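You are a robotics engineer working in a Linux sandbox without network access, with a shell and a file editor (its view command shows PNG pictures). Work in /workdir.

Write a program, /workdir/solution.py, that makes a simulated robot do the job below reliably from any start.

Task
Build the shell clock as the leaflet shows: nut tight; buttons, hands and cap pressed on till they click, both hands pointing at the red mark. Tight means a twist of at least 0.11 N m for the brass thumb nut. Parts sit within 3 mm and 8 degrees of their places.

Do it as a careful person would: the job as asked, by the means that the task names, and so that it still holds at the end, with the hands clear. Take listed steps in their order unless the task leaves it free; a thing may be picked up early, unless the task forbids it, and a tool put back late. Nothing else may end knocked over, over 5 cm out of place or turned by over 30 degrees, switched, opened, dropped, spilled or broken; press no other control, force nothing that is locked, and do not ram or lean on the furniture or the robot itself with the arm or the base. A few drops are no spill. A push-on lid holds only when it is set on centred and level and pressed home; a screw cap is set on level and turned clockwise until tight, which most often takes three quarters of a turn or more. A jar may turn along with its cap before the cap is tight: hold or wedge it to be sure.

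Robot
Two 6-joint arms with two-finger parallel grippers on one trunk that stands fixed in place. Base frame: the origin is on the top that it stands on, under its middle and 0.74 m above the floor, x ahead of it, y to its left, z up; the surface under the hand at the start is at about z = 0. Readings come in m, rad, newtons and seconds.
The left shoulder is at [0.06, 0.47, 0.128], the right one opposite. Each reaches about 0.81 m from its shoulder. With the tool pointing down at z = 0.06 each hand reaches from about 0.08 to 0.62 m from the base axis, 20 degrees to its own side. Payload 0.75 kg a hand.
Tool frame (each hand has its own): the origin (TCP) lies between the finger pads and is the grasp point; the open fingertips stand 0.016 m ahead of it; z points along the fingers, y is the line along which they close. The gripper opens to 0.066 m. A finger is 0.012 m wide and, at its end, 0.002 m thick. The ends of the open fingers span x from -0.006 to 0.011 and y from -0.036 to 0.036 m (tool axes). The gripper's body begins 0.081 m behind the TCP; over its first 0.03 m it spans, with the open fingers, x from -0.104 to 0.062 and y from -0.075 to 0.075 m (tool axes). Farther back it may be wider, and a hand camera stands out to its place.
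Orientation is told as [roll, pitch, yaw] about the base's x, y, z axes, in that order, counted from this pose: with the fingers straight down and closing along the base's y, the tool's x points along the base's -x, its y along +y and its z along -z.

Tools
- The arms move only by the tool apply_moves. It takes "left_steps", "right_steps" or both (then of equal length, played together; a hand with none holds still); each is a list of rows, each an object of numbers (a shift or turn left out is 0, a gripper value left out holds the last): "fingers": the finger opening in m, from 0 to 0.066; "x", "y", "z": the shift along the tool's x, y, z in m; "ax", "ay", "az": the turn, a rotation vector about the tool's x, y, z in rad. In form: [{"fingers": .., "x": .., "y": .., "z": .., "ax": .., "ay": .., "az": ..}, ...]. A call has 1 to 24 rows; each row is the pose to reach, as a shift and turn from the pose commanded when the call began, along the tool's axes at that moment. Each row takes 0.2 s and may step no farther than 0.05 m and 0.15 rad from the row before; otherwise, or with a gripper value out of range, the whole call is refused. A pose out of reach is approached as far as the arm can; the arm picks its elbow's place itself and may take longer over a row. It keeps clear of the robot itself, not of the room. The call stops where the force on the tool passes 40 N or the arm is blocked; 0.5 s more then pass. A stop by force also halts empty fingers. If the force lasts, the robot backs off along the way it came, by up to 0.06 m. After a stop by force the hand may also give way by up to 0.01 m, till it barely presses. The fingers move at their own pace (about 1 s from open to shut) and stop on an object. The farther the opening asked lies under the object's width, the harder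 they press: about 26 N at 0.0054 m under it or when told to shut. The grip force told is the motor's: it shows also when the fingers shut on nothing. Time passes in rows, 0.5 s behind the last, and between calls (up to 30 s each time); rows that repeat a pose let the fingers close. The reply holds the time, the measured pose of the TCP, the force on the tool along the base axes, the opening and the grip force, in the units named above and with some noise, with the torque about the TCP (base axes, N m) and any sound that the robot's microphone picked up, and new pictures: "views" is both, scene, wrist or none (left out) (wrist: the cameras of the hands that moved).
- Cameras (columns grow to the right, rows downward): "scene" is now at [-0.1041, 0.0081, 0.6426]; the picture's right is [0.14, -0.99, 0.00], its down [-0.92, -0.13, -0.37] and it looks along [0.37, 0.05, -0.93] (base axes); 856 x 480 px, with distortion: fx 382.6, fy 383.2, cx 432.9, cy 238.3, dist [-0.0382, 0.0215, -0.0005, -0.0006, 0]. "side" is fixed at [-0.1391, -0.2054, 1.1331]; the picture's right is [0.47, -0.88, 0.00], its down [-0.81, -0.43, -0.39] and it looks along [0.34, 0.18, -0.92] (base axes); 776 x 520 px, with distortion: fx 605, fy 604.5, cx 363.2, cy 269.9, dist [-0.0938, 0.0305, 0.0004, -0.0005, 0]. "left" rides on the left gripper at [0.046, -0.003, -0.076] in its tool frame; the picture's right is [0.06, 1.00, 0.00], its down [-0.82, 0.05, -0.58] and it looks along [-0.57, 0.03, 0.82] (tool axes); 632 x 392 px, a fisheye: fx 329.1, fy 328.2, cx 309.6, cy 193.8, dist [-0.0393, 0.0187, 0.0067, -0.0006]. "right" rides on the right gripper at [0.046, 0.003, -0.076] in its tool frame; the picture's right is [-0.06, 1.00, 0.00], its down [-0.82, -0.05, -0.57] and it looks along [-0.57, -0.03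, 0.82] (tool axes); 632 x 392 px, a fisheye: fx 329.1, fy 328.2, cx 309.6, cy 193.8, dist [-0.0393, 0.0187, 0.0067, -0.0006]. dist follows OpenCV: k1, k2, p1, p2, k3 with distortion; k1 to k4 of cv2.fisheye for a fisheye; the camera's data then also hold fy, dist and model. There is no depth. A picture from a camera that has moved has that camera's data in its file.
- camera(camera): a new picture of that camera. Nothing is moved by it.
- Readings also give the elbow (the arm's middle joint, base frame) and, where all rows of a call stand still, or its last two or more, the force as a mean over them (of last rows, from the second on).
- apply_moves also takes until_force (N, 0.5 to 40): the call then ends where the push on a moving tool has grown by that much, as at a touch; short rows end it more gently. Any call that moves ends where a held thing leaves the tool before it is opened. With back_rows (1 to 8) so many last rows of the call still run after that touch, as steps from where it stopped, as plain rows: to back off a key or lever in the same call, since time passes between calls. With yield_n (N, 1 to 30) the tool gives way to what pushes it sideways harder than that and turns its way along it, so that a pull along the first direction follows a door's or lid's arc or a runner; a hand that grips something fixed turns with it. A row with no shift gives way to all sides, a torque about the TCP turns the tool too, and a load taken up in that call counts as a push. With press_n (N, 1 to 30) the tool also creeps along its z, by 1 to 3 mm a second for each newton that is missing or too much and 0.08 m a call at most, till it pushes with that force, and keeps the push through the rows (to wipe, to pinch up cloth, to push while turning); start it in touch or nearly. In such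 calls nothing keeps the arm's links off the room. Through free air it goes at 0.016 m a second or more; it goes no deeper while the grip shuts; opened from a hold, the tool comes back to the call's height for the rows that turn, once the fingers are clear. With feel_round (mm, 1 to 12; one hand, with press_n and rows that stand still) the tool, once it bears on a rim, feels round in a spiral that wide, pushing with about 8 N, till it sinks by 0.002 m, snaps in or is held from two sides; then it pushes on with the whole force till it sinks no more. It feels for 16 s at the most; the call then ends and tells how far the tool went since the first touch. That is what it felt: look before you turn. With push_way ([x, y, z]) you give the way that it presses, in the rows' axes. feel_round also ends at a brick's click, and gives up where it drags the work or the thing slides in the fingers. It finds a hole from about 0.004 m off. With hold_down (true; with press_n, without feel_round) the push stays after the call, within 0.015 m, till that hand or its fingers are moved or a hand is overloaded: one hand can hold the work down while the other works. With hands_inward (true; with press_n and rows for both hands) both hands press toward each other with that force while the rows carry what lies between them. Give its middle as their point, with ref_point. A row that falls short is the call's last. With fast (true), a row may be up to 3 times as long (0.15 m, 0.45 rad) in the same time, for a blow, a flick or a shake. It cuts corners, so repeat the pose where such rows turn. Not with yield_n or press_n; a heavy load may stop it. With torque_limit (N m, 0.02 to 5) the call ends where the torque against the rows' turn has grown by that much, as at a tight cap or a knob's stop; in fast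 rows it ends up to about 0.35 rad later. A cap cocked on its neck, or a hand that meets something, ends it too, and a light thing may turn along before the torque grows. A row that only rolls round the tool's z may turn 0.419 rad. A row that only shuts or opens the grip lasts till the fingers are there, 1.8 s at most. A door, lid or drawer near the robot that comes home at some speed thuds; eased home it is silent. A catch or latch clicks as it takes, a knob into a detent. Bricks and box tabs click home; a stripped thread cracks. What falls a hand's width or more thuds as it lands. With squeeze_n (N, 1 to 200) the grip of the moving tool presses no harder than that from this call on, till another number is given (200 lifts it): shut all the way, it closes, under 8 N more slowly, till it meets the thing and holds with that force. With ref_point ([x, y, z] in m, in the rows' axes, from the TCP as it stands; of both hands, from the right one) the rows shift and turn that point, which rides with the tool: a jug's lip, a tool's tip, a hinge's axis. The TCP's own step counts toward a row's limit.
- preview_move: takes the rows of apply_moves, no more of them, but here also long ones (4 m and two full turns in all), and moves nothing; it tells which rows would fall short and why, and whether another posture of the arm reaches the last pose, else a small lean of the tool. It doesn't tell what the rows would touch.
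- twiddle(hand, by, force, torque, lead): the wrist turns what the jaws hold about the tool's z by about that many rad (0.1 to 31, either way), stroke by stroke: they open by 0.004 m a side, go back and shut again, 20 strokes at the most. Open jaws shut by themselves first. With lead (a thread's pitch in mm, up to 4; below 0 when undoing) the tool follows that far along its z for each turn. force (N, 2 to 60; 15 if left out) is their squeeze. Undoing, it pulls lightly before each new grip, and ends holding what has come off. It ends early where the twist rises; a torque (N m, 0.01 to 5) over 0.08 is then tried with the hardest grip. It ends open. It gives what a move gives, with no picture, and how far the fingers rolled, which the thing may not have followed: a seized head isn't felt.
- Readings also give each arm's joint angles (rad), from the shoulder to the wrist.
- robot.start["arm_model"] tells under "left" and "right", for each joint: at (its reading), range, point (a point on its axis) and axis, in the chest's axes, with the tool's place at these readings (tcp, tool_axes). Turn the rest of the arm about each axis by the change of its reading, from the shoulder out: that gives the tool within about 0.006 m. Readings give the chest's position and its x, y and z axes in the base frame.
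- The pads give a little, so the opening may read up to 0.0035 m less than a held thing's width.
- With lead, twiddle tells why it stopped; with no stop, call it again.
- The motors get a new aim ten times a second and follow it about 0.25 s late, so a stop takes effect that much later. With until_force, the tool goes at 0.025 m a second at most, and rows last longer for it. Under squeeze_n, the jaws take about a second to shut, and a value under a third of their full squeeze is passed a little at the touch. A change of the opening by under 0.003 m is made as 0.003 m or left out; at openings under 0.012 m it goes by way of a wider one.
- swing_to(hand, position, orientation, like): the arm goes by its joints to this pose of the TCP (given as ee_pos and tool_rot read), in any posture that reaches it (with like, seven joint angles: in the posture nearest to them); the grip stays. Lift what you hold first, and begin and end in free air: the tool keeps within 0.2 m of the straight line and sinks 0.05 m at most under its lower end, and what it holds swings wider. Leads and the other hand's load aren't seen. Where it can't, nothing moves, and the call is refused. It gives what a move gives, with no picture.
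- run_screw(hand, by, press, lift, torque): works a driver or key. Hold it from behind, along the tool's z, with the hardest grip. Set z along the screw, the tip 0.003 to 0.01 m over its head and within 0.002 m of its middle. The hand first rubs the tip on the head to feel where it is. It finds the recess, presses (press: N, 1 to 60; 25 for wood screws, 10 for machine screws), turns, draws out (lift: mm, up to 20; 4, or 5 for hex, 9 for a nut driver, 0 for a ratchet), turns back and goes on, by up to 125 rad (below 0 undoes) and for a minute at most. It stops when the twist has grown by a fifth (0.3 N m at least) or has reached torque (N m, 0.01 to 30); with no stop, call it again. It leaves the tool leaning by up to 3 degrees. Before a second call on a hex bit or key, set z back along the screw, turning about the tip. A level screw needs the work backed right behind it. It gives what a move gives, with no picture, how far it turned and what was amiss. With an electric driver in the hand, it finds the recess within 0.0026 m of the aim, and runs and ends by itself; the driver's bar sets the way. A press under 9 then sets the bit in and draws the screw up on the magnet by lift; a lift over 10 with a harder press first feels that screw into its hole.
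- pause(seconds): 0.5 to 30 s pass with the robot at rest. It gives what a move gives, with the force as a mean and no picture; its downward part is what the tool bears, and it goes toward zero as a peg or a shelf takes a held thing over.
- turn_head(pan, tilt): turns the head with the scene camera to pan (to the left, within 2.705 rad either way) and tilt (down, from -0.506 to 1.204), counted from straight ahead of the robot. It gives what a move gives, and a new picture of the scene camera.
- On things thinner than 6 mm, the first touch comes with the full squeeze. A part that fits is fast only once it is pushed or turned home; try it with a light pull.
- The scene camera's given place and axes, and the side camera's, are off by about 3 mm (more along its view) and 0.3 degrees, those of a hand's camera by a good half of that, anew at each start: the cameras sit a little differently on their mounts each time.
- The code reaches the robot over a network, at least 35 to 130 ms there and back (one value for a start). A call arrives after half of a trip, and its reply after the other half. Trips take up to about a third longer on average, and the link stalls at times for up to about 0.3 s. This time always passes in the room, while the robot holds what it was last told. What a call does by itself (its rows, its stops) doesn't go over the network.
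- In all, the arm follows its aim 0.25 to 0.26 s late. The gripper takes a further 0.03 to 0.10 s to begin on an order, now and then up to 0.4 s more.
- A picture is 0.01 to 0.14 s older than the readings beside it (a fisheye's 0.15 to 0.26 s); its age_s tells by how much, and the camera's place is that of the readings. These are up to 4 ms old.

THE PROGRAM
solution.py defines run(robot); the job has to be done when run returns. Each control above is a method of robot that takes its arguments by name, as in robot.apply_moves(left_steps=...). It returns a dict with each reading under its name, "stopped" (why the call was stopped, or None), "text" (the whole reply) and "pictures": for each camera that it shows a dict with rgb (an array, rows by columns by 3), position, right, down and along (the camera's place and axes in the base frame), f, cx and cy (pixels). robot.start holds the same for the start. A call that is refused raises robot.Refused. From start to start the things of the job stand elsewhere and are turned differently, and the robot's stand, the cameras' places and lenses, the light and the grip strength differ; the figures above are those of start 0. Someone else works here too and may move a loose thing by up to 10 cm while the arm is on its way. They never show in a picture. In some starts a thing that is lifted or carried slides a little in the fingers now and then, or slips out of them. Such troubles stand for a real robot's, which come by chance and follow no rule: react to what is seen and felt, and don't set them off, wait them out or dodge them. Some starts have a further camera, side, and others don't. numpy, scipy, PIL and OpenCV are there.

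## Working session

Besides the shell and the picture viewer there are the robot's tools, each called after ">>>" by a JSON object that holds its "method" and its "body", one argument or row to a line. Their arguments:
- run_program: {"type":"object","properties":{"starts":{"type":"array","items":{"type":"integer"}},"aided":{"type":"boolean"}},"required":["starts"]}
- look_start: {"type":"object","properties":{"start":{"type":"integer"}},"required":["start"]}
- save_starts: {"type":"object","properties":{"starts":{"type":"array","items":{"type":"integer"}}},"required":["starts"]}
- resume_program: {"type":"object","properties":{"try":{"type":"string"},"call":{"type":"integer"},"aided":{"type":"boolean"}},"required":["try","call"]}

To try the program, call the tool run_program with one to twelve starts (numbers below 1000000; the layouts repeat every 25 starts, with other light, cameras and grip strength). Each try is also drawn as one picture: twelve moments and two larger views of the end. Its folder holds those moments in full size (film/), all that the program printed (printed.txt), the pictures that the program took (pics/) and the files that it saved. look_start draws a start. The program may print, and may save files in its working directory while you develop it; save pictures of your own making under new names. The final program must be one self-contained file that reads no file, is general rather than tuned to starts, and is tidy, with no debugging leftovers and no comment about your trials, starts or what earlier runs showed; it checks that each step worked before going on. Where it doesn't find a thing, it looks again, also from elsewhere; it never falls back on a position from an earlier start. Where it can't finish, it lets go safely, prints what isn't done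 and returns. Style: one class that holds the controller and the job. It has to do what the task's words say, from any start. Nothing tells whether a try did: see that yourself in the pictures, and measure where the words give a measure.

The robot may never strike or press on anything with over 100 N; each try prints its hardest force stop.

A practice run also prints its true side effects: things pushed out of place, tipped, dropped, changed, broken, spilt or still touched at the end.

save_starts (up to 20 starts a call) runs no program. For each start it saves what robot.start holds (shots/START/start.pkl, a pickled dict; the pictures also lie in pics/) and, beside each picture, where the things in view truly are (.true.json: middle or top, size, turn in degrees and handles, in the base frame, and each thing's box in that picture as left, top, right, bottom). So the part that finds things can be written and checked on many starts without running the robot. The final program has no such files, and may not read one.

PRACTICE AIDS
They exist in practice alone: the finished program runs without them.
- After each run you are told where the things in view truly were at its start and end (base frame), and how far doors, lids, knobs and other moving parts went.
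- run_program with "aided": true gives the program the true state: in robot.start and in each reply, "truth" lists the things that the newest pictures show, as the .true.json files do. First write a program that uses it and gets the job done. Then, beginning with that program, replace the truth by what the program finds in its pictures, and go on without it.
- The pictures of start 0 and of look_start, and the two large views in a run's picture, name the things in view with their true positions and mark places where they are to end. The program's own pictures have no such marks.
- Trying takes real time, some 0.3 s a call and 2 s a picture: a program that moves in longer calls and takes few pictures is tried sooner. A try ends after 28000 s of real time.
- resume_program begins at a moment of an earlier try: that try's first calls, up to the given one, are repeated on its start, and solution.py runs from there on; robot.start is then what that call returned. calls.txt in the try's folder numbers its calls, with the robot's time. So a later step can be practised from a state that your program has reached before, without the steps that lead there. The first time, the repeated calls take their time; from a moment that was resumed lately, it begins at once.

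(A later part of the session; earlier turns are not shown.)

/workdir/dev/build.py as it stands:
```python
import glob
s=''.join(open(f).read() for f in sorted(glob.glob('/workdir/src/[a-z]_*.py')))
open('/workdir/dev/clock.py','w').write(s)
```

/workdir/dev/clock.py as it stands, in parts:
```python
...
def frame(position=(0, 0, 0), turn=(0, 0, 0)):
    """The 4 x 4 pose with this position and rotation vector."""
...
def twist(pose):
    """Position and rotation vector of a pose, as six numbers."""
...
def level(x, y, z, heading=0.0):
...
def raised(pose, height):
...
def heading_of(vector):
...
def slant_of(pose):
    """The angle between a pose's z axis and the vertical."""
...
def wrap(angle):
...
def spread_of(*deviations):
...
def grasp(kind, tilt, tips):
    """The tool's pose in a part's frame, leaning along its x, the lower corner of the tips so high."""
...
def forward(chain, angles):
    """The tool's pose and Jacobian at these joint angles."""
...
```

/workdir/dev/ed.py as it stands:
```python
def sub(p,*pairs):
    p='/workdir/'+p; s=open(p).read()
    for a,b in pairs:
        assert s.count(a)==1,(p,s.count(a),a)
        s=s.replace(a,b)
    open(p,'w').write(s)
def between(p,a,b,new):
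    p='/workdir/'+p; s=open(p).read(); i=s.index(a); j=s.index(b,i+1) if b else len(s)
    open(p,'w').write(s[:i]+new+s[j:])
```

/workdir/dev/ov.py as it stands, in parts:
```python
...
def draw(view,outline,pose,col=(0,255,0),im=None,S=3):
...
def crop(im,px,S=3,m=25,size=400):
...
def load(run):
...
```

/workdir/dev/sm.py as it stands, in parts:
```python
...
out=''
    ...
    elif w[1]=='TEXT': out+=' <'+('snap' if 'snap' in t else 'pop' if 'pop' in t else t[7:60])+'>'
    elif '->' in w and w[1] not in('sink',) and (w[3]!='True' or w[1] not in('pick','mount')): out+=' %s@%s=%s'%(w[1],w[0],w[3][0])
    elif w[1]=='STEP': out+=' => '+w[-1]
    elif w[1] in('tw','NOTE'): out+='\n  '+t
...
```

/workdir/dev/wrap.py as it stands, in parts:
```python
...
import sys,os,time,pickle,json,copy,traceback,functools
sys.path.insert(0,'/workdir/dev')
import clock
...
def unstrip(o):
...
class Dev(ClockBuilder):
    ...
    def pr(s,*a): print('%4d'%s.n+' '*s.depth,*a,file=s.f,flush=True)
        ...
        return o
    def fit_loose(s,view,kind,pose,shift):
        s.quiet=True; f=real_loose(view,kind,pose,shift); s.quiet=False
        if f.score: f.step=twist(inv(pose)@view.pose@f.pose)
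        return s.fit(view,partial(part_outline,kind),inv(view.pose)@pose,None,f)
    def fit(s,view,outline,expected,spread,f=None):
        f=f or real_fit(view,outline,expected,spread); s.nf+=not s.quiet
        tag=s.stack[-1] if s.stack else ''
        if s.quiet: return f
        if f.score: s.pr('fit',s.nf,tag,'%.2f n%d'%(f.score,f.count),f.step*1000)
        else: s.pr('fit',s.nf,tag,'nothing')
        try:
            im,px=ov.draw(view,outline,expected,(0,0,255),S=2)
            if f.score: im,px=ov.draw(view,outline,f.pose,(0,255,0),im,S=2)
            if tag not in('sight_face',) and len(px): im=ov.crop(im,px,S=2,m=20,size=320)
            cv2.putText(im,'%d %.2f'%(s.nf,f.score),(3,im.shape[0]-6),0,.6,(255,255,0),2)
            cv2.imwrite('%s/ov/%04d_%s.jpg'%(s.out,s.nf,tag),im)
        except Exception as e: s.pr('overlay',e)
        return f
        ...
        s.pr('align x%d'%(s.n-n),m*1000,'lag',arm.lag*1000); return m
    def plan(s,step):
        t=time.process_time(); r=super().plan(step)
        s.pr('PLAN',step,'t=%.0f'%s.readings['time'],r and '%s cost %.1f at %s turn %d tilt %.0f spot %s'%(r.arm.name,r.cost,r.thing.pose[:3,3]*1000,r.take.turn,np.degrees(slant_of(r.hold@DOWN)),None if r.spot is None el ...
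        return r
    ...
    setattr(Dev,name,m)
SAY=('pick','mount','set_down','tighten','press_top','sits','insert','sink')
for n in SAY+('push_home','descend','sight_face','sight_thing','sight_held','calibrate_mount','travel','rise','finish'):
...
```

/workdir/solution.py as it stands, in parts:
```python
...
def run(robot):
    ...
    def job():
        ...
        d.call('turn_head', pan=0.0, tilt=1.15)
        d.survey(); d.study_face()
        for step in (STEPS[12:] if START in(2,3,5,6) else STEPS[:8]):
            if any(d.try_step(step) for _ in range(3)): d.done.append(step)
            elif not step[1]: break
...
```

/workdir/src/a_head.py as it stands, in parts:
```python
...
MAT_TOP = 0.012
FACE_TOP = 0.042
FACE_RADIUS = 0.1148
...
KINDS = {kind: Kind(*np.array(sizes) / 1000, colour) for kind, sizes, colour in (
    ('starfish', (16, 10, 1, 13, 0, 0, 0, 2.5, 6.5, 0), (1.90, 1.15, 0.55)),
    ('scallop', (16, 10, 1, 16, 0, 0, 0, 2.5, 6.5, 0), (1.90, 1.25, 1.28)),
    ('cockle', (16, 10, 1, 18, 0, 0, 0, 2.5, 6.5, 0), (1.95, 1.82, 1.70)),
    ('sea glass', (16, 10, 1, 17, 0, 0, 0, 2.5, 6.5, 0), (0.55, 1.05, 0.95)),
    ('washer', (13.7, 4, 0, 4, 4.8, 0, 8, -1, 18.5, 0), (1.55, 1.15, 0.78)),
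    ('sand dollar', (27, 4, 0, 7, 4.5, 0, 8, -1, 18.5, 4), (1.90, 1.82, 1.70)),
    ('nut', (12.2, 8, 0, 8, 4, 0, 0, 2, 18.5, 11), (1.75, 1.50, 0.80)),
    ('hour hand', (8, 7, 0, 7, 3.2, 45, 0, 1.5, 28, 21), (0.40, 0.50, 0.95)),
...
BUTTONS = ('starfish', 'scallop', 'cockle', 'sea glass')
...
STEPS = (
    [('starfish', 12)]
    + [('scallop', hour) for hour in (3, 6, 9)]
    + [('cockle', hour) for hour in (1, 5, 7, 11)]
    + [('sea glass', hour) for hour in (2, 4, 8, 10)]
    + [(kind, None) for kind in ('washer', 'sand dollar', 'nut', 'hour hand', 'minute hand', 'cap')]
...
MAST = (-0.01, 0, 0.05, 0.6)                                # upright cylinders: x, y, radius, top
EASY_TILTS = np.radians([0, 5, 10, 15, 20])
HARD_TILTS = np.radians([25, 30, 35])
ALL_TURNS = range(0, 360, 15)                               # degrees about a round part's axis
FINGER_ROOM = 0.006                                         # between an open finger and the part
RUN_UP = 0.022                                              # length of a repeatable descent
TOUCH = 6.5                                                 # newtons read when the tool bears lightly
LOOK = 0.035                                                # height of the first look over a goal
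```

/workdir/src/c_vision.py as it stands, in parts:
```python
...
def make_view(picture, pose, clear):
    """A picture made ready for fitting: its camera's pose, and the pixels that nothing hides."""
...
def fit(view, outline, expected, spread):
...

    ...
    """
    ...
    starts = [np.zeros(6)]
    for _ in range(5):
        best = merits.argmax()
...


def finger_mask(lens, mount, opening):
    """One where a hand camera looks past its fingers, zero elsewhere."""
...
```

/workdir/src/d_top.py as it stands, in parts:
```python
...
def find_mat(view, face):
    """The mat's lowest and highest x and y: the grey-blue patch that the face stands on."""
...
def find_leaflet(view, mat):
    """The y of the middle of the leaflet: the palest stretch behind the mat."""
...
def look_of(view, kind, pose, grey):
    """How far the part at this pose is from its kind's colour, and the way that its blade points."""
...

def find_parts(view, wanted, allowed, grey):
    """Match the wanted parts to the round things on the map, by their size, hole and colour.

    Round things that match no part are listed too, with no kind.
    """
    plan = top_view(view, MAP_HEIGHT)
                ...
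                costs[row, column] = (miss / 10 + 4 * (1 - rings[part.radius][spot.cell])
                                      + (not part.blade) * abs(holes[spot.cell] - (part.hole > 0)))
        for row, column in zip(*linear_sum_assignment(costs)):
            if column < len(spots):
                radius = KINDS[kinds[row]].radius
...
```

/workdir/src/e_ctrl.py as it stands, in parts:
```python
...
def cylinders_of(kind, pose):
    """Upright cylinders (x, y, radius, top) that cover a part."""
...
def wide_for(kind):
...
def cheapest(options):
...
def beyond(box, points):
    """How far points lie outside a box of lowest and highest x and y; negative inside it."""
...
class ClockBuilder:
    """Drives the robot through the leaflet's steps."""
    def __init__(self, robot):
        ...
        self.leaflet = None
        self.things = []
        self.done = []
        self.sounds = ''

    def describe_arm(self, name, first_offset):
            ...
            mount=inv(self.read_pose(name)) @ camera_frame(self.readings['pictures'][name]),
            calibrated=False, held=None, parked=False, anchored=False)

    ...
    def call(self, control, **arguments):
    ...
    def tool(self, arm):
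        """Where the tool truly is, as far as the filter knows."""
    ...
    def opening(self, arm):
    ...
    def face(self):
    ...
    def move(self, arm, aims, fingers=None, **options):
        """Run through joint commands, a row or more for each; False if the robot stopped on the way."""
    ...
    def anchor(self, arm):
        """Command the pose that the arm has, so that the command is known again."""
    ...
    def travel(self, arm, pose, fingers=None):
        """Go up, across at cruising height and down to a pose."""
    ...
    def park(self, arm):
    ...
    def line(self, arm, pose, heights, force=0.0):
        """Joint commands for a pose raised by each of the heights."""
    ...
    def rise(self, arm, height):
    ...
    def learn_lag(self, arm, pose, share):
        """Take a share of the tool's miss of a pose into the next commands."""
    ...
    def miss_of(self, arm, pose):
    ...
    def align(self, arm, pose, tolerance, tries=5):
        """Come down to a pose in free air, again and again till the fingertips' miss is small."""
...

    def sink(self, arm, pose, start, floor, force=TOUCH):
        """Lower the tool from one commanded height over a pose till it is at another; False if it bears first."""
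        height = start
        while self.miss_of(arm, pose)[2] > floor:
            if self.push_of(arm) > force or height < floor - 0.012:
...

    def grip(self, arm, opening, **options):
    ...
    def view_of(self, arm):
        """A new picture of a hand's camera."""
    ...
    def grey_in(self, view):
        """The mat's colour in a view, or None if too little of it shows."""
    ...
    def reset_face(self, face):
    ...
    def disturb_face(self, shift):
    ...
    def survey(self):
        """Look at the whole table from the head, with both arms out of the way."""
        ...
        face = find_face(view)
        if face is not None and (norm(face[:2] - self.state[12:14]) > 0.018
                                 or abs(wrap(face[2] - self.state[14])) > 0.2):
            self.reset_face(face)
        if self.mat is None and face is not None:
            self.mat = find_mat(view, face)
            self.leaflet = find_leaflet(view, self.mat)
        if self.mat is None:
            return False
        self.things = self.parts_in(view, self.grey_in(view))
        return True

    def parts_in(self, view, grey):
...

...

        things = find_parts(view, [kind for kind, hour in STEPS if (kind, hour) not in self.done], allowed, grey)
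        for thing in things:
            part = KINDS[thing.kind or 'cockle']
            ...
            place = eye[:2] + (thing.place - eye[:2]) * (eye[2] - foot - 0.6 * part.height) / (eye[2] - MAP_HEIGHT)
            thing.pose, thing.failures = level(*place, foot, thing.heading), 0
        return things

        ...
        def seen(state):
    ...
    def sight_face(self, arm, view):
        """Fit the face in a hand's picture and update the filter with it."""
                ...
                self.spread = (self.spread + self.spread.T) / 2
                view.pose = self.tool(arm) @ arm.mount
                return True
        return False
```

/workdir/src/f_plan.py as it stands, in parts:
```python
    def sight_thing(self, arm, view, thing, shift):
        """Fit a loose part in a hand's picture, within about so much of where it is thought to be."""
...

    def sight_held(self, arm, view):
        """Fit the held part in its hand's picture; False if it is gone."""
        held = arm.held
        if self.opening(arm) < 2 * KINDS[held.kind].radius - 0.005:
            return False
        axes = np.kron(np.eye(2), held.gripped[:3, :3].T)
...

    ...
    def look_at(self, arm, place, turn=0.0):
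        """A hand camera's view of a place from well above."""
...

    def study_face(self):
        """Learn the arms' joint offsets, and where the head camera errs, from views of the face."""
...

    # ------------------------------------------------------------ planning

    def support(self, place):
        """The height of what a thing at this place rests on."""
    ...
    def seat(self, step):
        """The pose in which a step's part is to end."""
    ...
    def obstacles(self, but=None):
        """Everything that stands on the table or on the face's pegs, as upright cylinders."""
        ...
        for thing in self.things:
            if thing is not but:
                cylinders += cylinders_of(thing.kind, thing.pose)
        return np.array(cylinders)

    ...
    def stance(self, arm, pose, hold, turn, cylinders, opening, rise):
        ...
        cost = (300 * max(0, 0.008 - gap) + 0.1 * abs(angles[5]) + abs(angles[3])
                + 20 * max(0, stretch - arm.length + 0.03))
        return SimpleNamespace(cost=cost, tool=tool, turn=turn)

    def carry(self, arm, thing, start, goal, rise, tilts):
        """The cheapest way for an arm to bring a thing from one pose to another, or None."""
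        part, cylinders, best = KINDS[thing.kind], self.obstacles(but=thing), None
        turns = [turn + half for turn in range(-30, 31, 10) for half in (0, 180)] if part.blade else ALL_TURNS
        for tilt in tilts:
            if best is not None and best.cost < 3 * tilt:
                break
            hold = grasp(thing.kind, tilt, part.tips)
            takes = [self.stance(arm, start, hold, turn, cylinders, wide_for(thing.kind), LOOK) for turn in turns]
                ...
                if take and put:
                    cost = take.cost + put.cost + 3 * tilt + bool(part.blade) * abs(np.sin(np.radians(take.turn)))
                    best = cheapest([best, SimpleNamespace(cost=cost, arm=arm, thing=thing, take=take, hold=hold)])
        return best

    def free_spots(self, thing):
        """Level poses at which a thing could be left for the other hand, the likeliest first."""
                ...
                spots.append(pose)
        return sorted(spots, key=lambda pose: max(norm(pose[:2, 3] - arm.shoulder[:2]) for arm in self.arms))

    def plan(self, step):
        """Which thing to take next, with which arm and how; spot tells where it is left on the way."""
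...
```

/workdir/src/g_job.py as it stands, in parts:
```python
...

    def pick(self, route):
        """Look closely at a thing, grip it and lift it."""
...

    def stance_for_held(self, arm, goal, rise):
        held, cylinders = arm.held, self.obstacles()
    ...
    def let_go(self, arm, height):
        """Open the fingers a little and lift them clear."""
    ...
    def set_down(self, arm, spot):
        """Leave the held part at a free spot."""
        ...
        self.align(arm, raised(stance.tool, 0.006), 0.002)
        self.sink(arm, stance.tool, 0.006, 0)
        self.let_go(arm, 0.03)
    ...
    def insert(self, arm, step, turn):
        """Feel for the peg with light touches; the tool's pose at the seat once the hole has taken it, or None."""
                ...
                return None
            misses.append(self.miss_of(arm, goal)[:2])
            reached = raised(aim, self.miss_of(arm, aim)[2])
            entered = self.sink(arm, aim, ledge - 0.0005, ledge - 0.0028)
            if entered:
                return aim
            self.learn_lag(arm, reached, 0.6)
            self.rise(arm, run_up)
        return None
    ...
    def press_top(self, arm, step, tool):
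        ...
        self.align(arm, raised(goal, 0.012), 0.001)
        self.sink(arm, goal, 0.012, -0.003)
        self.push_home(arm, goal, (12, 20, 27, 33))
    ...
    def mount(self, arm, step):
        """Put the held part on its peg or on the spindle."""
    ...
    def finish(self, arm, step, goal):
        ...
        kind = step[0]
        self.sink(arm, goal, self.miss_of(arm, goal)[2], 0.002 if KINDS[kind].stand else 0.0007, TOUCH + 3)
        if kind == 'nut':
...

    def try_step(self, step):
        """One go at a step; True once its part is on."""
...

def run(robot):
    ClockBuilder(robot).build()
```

View /workdir/view/c.png

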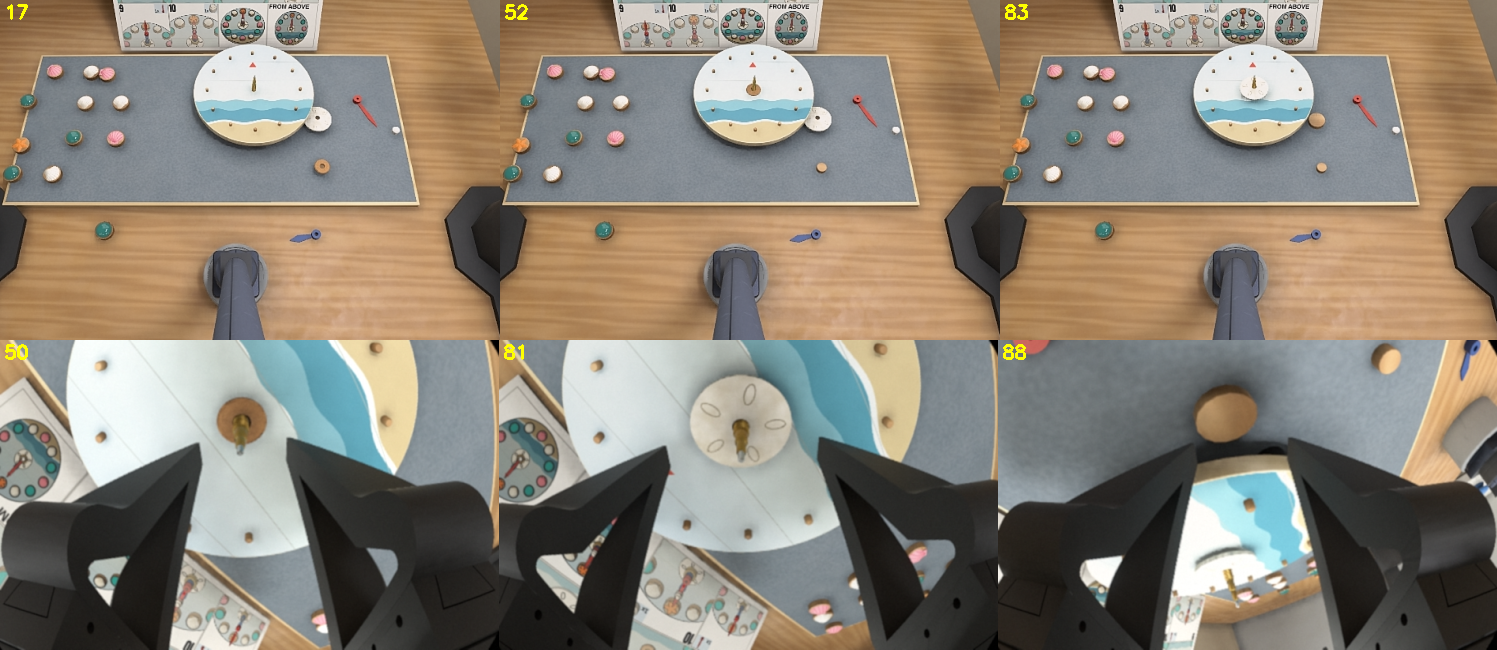

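```bash
cd /workdir
cd dev; cat > /tmp/e.py <<'E'
import sys; sys.path.insert(0,'/workdir/dev')
from ed import *
sub('src/a_head.py',("('nut', (12.2, 8, 0, 8, 4, 0, 0, 2, 18.5, 11)","('nut', (12.2, 8, 0, 8, 4, 0, 0, 2, 28, 11)"))
between('src/c_vision.py','def fit_loose(',None,'''def fit_loose(view, kind, place, floors, leaning, shift):
    """Fit a part that lies about so far from a pose, level on one of some floors or perhaps leaning.

    Returns its pose in the base frame, or None. How high a part lies is known better from
    its floor than from its size in the picture.
    """
    part, outline, eye = KINDS[kind], partial(part_outline, kind), view.pose[:3, 3]
    middle, fits = frame((0, 0, part.wall / 2)), []

    def height_at(lean):
        return part.radius * np.sin(lean) + part.wall / 2 * abs(np.cos(lean))

    def attempt(floor, lean, way, tilt):
        pose = level(*place[:2, 3], floor + height_at(lean), heading_of(place[:3, 0]))
        pose = pose @ frame(turn=(lean * np.cos(way), lean * np.sin(way), 0)) @ inv(middle)
        spread = spread_of(shift, shift, 0.0012 + 0.01 * lean, tilt, tilt, 20 * shift)
        found = fit(view, outline, inv(view.pose) @ pose, spread)
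        found.merit, found.floor = found.merit - 6 * (lean > 0), floor
        fits.append(found)

    for floor in floors:
        attempt(floor, 0, 0, 0.02)
    if leaning and max(found.score for found in fits) < 0.85:
        for lean, way in product((0.3, 0.65), np.arange(8) * np.pi / 4):
            attempt(min(floors), lean, way, 0.1)
    best = max(fits, key=lambda found: found.merit)
    if best.score < 0.5:
        return None
    pose = view.pose @ best.pose @ middle
    height = best.floor + height_at(slant_of(pose))
    height = np.clip(pose[2, 3], height - 0.001, height + 0.0015 + 0.015 * slant_of(pose))
    pose[:3, 3] = eye + (pose[:3, 3] - eye) * (eye[2] - height) / (eye[2] - pose[2, 3])
    return pose @ inv(middle)
''')
sub('src/d_top.py',("def find_parts(view, wanted, allowed, grey):","def find_parts(view, wanted, allowed, grey, mistakes):"),
("    Round things that match no part are listed too, with no kind.\n","    Mistakes are kinds and places that a closer look ruled out. Round things that match no\n    part are listed too, with no kind.\n"),
("                                      + (not part.blade) * abs(holes[spot.cell] - (part.hole > 0)))","""                                      + (not part.blade) * abs(holes[spot.cell] - (part.hole > 0))
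                                      + sum(other == kind and norm(place - spot.place) < 0.012
                                            for other, place in mistakes))"""))
sub('src/e_ctrl.py',
("        self.things = []\n","        self.home = None\n        self.face_sighted = False\n        self.things = []\n        self.mistakes = []\n        self.failures = []\n"),
("calibrated=False, held=None","calibrated=False, studied=False, held=None"),
("""    def sink(self, arm, pose, start, floor, force=TOUCH):
        \"\"\"Lower the tool from one commanded height over a pose till it is at another; False if it bears first.\"\"\"
        height = start
""","""    def sink(self, arm, pose, floor, force=TOUCH):
        \"\"\"Lower the tool in small steps till it is only so high over a pose; False if it bears on something first.\"\"\"
        height = (forward(arm, arm.aim)[0] - forward(arm, self.line(arm, pose, [0])[0])[0])[2, 3]
"""),
("""        if face is not None and (norm(face[:2] - self.state[12:14]) > 0.018
                                 or abs(wrap(face[2] - self.state[14])) > 0.2):
            self.reset_face(face)
        if self.mat is None and face is not None:
            self.mat = find_mat(view, face)
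            self.leaflet = find_leaflet(view, self.mat)
        if self.mat is None:
            return False
""","""        if face is None:
            return False
        if self.mat is None:
            self.mat = find_mat(view, face)
            if self.mat is None:
                return False
            self.leaflet, self.home = find_leaflet(view, self.mat), face[:2]
        error = self.state[12:14] - face[:2]
        if norm(error) > 0.018 or abs(wrap(face[2] - self.state[14])) > 0.2:
            self.reset_face(face)
        elif self.face_sighted:
            for position in (self.head_shift[:2], view.pose[:2, 3], self.mat, self.home):
                position += 0.7 * error
        self.face_sighted = False
"""),
("        things = find_parts(view, [kind for kind, hour in STEPS if (kind, hour) not in self.done], allowed, grey)\n",
 "        wanted = [kind for kind, hour in STEPS if (kind, hour) not in self.done]\n        things = find_parts(view, wanted, allowed, grey, self.mistakes)\n"),
("            thing.pose, thing.failures = level(*place, foot, thing.heading), 0\n","            thing.pose, thing.lean = level(*place, foot, thing.heading), 0.0\n"),
("                view.pose = self.tool(arm) @ arm.mount\n","                view.pose, self.face_sighted = self.tool(arm) @ arm.mount, True\n"))
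between('src/f_plan.py','    def sight_thing(','    def sight_held(','''    def sight_thing(self, view, thing, shift):
        """Fit a loose part in a hand's picture, within about so much of where it is thought to be.

        A leaning part is given a level pose about its middle, whose x lies along the lean.
        """
        part, place = KINDS[thing.kind], thing.pose[:2, 3]
        at_edge = abs(beyond(self.mat, place)) < max(part.radius, part.blade) + 0.008
        crowded = any(norm(other.pose[:2, 3] - place) < other.radius + part.radius
                      for other in self.things if other is not thing)
        floors = {0.0, MAT_TOP} if at_edge else {self.support(place), self.support(place) + part.stand}
        pose = fit_loose(view, thing.kind, thing.pose, floors, at_edge or crowded, shift)
        if pose is None or not self.looks_right(view, thing.kind, pose):
            return False
        thing.lean = slant_of(pose) * (slant_of(pose) > 0.14)
        way = pose[:3, 0] if part.blade else pose[:3, 2] if thing.lean else thing.pose[:3, 0]
        middle = frame((0, 0, part.wall / 2))
        thing.pose = level(*(pose @ middle)[:3, 3], heading_of(way)) @ inv(middle)
        return True

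    def looks_right(self, view, kind, pose):
        """Whether a button's shell has the colour of its kind rather than another's."""
        grey = self.grey_in(view)
        return (kind not in BUTTONS or grey is None
                or kind == min(BUTTONS, key=lambda other: look_of(view, other, pose, grey)[0]))

''')
between('src/f_plan.py','    def study_face(','    # ------------------------------------------------------------ planning','''    def study_face(self, arm):
        """Learn an arm's joint offsets from two views of the face."""
        views = (self.look_at(arm, self.state[12:14], turn) for turn in (-0.5, 0.5))
        arm.studied = all(view is not None and self.sight_face(arm, view) for view in views)

''')
sub('src/f_plan.py',
("""                + 20 * max(0, stretch - arm.length + 0.03))
""","""                + 20 * max(0, stretch - arm.length + 0.03)
                + sum(norm(failed[:3, 3] - tool[:3, 3]) < 0.015 and norm(failed[:3, :3] - tool[:3, :3]) < 0.6
                      for failed in self.failures))
"""),
("""        turns = [turn + half for turn in range(-30, 31, 10) for half in (0, 180)] if part.blade else ALL_TURNS
        for tilt in tilts:""","""        turns = NARROW_TURNS if part.blade or thing.lean else ALL_TURNS
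        tips = part.tips if start[2, 3] > self.support(start[:2, 3]) + 0.004 else max(part.tips, 0.0005)
        for tilt in tilts:"""),
("hold = grasp(thing.kind, tilt, part.tips)","hold = grasp(thing.kind, tilt, tips)"),
("""                    cost = take.cost + put.cost + 3 * tilt + bool(part.blade) * abs(np.sin(np.radians(take.turn)))
                    best = cheapest([best, SimpleNamespace(cost=cost, arm=arm, thing=thing, take=take, hold=hold)])
""","""                    cost = take.cost + put.cost + 3 * tilt + (turns is NARROW_TURNS) * abs(np.sin(np.radians(take.turn)))
                    best = cheapest([best, SimpleNamespace(cost=cost, arm=arm, thing=thing, tool=take.tool,
                                                           hold=inv(start) @ take.tool, spot=None)])
"""),
("        return sorted(spots, key=lambda pose: max(norm(pose[:2, 3] - arm.shoulder[:2]) for arm in self.arms))\n",
 "        return sorted(spots, key=lambda pose: max(norm(pose[:2, 3] - arm.shoulder[:2]) for arm in self.arms) - 5 * pose[2, 3])\n"))
between('src/f_plan.py','    def plan(self',None,'''    def plan(self, step, things, arms):
        """Which of the things to take next, with which of the arms and how; spot tells where it is left on the way."""
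        goal, entry = self.seat(step), self.entry(step) + 0.01
        for tilts in (EASY_TILTS, np.r_[EASY_TILTS, HARD_TILTS]):
            last_tilts = [0] if step[0] == 'nut' else tilts
            routes = [self.carry(arm, thing, thing.pose, goal, entry, last_tilts)
                      for arm in arms for thing in things if not thing.lean]
            for thing in things if not any(route and route.cost < 4 for route in routes) else []:
                flat = SimpleNamespace(kind=thing.kind, lean=0.0, source=thing)
                for spot in self.free_spots(thing)[:36:4]:
                    last = cheapest(self.carry(arm, flat, spot, goal, entry, last_tilts) for arm in self.arms)
                    first = last and cheapest(self.carry(arm, thing, thing.pose, spot, 0.02, tilts) for arm in arms)
                    if first:
                        first.spot, first.cost = spot, first.cost + last.cost + 2
                        routes.append(first)
            if any(routes):
                return min(filter(None, routes), key=lambda route: route.cost + route.thing.doubt)
        return None

''')
sub('src/f_plan.py',("            if thing is not but:\n","            if thing is not getattr(but, 'source', but):\n"))
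sub('src/a_head.py',("FINGER_ROOM =","NARROW_TURNS = [turn + half for turn in range(-30, 31, 10) for half in (0, 180)]\nFINGER_ROOM ="))
between('src/g_job.py','    def pick(self','    def stance_for_held(','''    def inspect(self, route):
        """Look at a thing from just above; False if it is not what or where it was thought to be."""
        arm, thing = route.arm, route.thing
        if self.travel(arm, raised(route.tool, LOOK), wide_for(thing.kind)):
            self.align(arm, raised(route.tool, LOOK), 0.004)
            if self.sight_thing(self.view_of(arm), thing, 0.004):
                return True
        self.mistakes.append((thing.kind, thing.place))
        return False

    def pick(self, route):
        """Look once more at a thing from close by, grip it and lift it."""
        arm, thing = route.arm, route.thing
        if not self.travel(arm, raised(route.tool, 0.03)):
            return False
        self.align(arm, raised(route.tool, 0.009), 0.0015)
        before = thing.pose
        if not self.sight_thing(self.view_of(arm), thing, 0.0015):
            return False
        if not KINDS[thing.kind].blade:
            thing.pose[:3, :3] = before[:3, :3]
        goal = thing.pose @ route.hold
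        self.align(arm, raised(goal, 0.003), 0.001, 3)
        self.sink(arm, goal, 0.0005)
        if norm(self.miss_of(arm, goal)) > 0.004:
            return False
        gripped = inv(self.tool(arm)) @ thing.pose
        gripped[1, 3] = 0
        self.grip(arm, 0)
        arm.held = SimpleNamespace(kind=thing.kind, gripped=gripped, pose=gripped)
        if not self.holds(arm):
            self.let_go(arm, LOOK)
            return False
        self.rise(arm, 0.03)
        self.things = [other for other in self.things if other is not thing]
        return self.holds(arm) if thing.lean else self.sight_held(arm, self.view_of(arm))

    def holds(self, arm):
        return abs(self.opening(arm) - 2 * KINDS[arm.held.kind].radius + 0.0015) < 0.0045

''')
sub('src/f_plan.py',("        if self.opening(arm) < 2 * KINDS[held.kind].radius - 0.005:\n","        if not self.holds(arm):\n"))
sub('src/g_job.py',("self.sink(arm, stance.tool, 0.006, 0)","self.sink(arm, stance.tool, 0)"),
("""            misses.append(self.miss_of(arm, goal)[:2])
            reached = raised(aim, self.miss_of(arm, aim)[2])
            entered = self.sink(arm, aim, ledge - 0.0005, ledge - 0.0028)
            if entered:
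                return aim
            self.learn_lag(arm, reached, 0.6)
""","""            short = self.miss_of(arm, aim)[2] - ledge + 0.0005
            if self.sink(arm, aim, ledge - 0.0028):
                return aim
            miss = self.miss_of(arm, goal)
            misses.append(miss[:2])
            self.learn_lag(arm, raised(aim, miss[2] - short), 0.6)
"""),("self.sink(arm, goal, 0.012, -0.003)","self.sink(arm, goal, -0.003)"),
("self.sink(arm, goal, self.miss_of(arm, goal)[2], 0.002","self.sink(arm, goal, 0.002"))
between('src/g_job.py','    def try_step(','def run(','''    def face_spots(self):
        """Places on the mat where the face would cover nothing: near its first place if it has left that."""
        here = self.state[12:14]
        cylinders = np.array([MAST] + [body for thing in self.things for body in cylinders_of(thing.kind, thing.pose)])
        places = self.home + 0.01 * np.array(list(product(range(-15, 16), repeat=2)))
        gaps = (norm(places[:, None] - cylinders[:, :2], axis=2) - cylinders[:, 2]).min(1) - FACE_RADIUS
        moves = norm(places - here, axis=1)
        costs = norm(places - self.home, axis=1) if norm(here - self.home) > 0.03 else -moves
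        costs += 5 * np.maximum(0, 0.02 - gaps)
        good = (gaps > 0) & (moves > 0.025) & (beyond(self.mat, places) < -0.1)
        return places[good][costs[good].argsort()]

    def shift_face(self):
        """Lift the face by its spindle to another place, for what it may hide or keep out of reach."""
        stack = max([0.019] + [KINDS[kind].seat + KINDS[kind].height for kind, hour in self.done if not hour])
        cylinders = self.obstacles()
        for place, tilt in product(self.face_spots()[:40:5], EASY_TILTS):
            shift, hold = np.r_[place - self.state[12:14], 0], grasp('cap', tilt, 0.0015)
            start = raised(self.face(), stack)
            for arm in self.arms:
                stance = cheapest(self.stance(arm, start, hold, turn, cylinders, 0.024, 0.04) for turn in ALL_TURNS
                                  if self.stance(arm, frame(shift) @ start, hold, turn, cylinders[:5], 0.024, 0.04))
                if stance is not None:
                    return self.carry_face(arm, inv(self.face()) @ stance.tool, shift)
        return False

    def carry_face(self, arm, hold, shift):
        if not (self.travel(arm, raised(self.face() @ hold, 0.04), 0.024) and self.sight_face(arm, self.view_of(arm))):
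            return False
        start = self.face() @ hold
        self.align(arm, raised(start, 0.01), 0.0015)
        self.sink(arm, start, 0.001)
        self.grip(arm, 0)
        if self.opening(arm) < 0.001:
            self.let_go(arm, 0.05)
            return False
        self.rise(arm, 0.028)
        shares = np.linspace(0, 1, 3 + int(norm(shift) / 0.01))
        self.move(arm, [self.line(arm, frame(shift * share) @ start, [0.028])[0] for share in shares])
        self.sink(arm, frame(shift) @ start, -0.001)
        self.grip(arm, 0.024)
        self.rise(arm, 0.05)
        self.state[12:14] += shift[:2]
        self.disturb_face(0.005)
        return self.sight_face(arm, self.view_of(arm))

    def put_away(self, arm):
        """Leave the held part somewhere free, or open the fingers if it has gone from them."""
        if self.holds(arm):
            self.rise(arm, 0.05)
            any(self.set_down(arm, spot) for spot in self.free_spots(arm.held)[:60])
        if arm.held:
            self.let_go(arm, LOOK)

    def try_step(self, step):
        """One go at a step; True once its part is on."""
        if not self.survey():
            return False
        for arm in self.arms:
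            if not arm.studied:
                self.study_face(arm)
                if not self.survey():
                    return False
        things = [thing for thing in self.things if thing.kind == step[0] and not self.covered(thing)]
        route = self.plan(step, things, self.arms)
        if route is None:
            self.shift_face()
            return False
        if not self.inspect(route):
            return False
        route = self.plan(step, [route.thing], [route.arm]) or route
        arm = route.arm
        if not self.pick(route):
            self.failures.append(route.tool)
        elif route.spot is not None:
            self.set_down(arm, route.spot)
        elif self.mount(arm, step):
            return True
        else:
            self.failures.append(self.tool(arm))
        if arm.held:
            self.put_away(arm)
        return False

    def covered(self, thing):
        return any(np.hypot(x - self.state[12], y - self.state[13]) < FACE_RADIUS + radius and top < FACE_TOP
                   for x, y, radius, top in cylinders_of(thing.kind, thing.pose))

    def build(self):
        for arm in self.arms:
            self.anchor(arm)
        self.call('turn_head', pan=0.0, tilt=1.15)
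        for step in STEPS:
            if not any(self.try_step(step) for _ in range(8)):
                break
            self.done.append(step)
        for arm in self.arms:
            self.park(arm)
        for kind, hour in STEPS[len(self.done):]:
            print('Not done:', kind, f'at {hour}' if hour else '')


''')
between('dev/wrap.py','    def fit_loose(','    def fit(','''    def fit_loose(s,view,kind,place,floors,leaning,shift):
        s.quiet=True; s.seen=[]; pose=real_loose(view,kind,place,floors,leaning,shift); s.quiet=False
        f=max(s.seen,key=lambda f:f.merit)
        if f.score: f.step=twist(inv(place)@(view.pose@f.pose if pose is None else pose))
        s.fit(view,partial(part_outline,kind),inv(view.pose)@place,None,f); return pose
''')
sub('dev/wrap.py',("        if s.quiet: return f\n","        if s.quiet: s.seen.append(f); return f\n"),
("    def plan(s,step):","    def plan(s,step,*a):"),("super().plan(step)","super().plan(step,*a)"),
("s.pr('PLAN',step,","s.pr('PLAN' if len(a[1])>1 else 'replan',step,"),
("r.take.turn,","np.degrees(heading_of(-r.tool[:3,0])),"),
("'sits','insert','sink')","'sits','insert','sink','inspect','shift_face')"))
sub('dev/sm.py',("not in('pick','mount')","not in('pick','mount','inspect','sits')"),("    elif w[1]=='STEP'","    elif w[1]=='replan' and 'spot None' not in t: out+=' replan'+t.split('tilt')[-1].split('cpu')[0]\n    elif w[1]=='STEP'"))
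E
python /tmp/e.py; python build.py; cat > m6.py <<'E'
from ov import *
import re,time,clock
np.set_printoptions(precision=1,suppress=True,linewidth=200,floatmode='fixed')
ims=[]
for run,kind,at,calls in (('012_start0','cockle',(.0424,.2378,0),[142,145]),('012_start4','scallop',(.1402,0,0),[221,228]),('012_start4','cockle',(.1418,.061,0),[297,299])):
    import wrap as W
    st,R=load(run); import glob
    snap=sorted(f for f in glob.glob(f'../runs/{run}/snap/*') if int(f.split('/')[-1][:4])<=calls[0])[-1]
    S=pickle.load(open(snap,'rb')); c=ClockBuilder.__new__(ClockBuilder); c.__dict__.update(S)
    thing=SimpleNamespace(kind=kind,pose=level(*at),radius=.016); c.things=[]
    for n,shift in zip(calls,(.004,.0015)):
        for ct,k,o in R[:n]: c.readings.update(o)
        arm=c.arms[k['camera']=='right']; p=W.unstrip(o)['pictures'][arm.name]
        v=make_view(p,c.tool(arm)@arm.mount,finger_mask(p,arm.mount,c.opening(arm)))
        ok=c.sight_thing(v,thing,shift); g=c.grey_in(v)
        f=fit(v,partial(part_outline,kind),inv(v.pose)@thing.pose,spread_of([.0002]*3,[.002]*3))
        print(run,n,ok,'%.2f'%f.score,thing.pose[:3,3]*1000,getattr(thing,'lean',None),g is not None and np.array([look_of(v,k,thing.pose,g)[0] for k in BUTTONS]))
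        im,px=draw(v,partial(part_outline,kind),inv(v.pose)@thing.pose,S=4); ims.append(crop(im,px,S=4,m=10,size=250))
cv2.imwrite('../view/a.png',np.hstack(ims))
E
python m6.py
```

```text
012_start0 142 False 0.27 [ 42.4 237.8   0.0] None [54.6  4.5  4.2 44.7]
012_start0 145 True 0.42 [ 43.1 240.5  -0.8] 0.0 [65.8  9.9  6.1 45.8]
012_start4 221 True 0.57 [139.9   1.6  -0.7] 0.0 [43.6 10.3 44.2 75.7]
012_start4 228 True 0.70 [139.5   1.7  -0.3] 0.0 [43.5 13.5 48.0 74.8]
012_start4 297 True 0.38 [141.0  63.7  -0.5] 0.0 [58.8 19.0  5.9 48.7]
012_start4 299 True 0.54 [141.5  62.1  -0.7] 0.0 [57.0 23.3  6.3 44.3]
```

View /workdir/view/a.png

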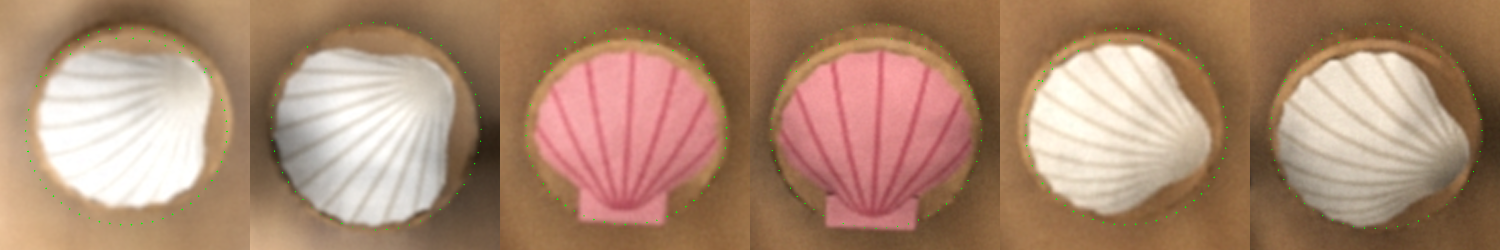

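```bash
cd /workdir/dev; cat > /tmp/e.py <<'E'
import sys; sys.path.insert(0,'/workdir/dev')
from ed import *
sub('src/c_vision.py',("    if best.score < 0.5:\n","    if best.score < (0.6 if best.floor else 0.4):\n"))
between('src/f_plan.py','        return (kind not in BUTTONS or grey is None','    def sight_held(','''        if kind not in BUTTONS or grey is None:
            return True
        misses = {other: look_of(view, other, pose, grey)[0] for other in BUTTONS}
        return misses[kind] < min(misses.values()) + 5

''')
sub('src/g_job.py',("        return self.holds(arm) if thing.lean else self.sight_held(arm, self.view_of(arm))\n","        return self.holds(arm)\n"))
E
python /tmp/e.py; python build.py; cd ..; python - <<'E'
s=open('solution.py').read()
s=s.replace("        d.survey(); d.study_face()\n","").replace("(2,3,5,6)","(2,3,5,6,10)").replace("else STEPS[:8]","else STEPS[4:10]").replace("range(3)","range(5)")
open('solution.py','w').write(s)
E
```

```text
(no output)
```

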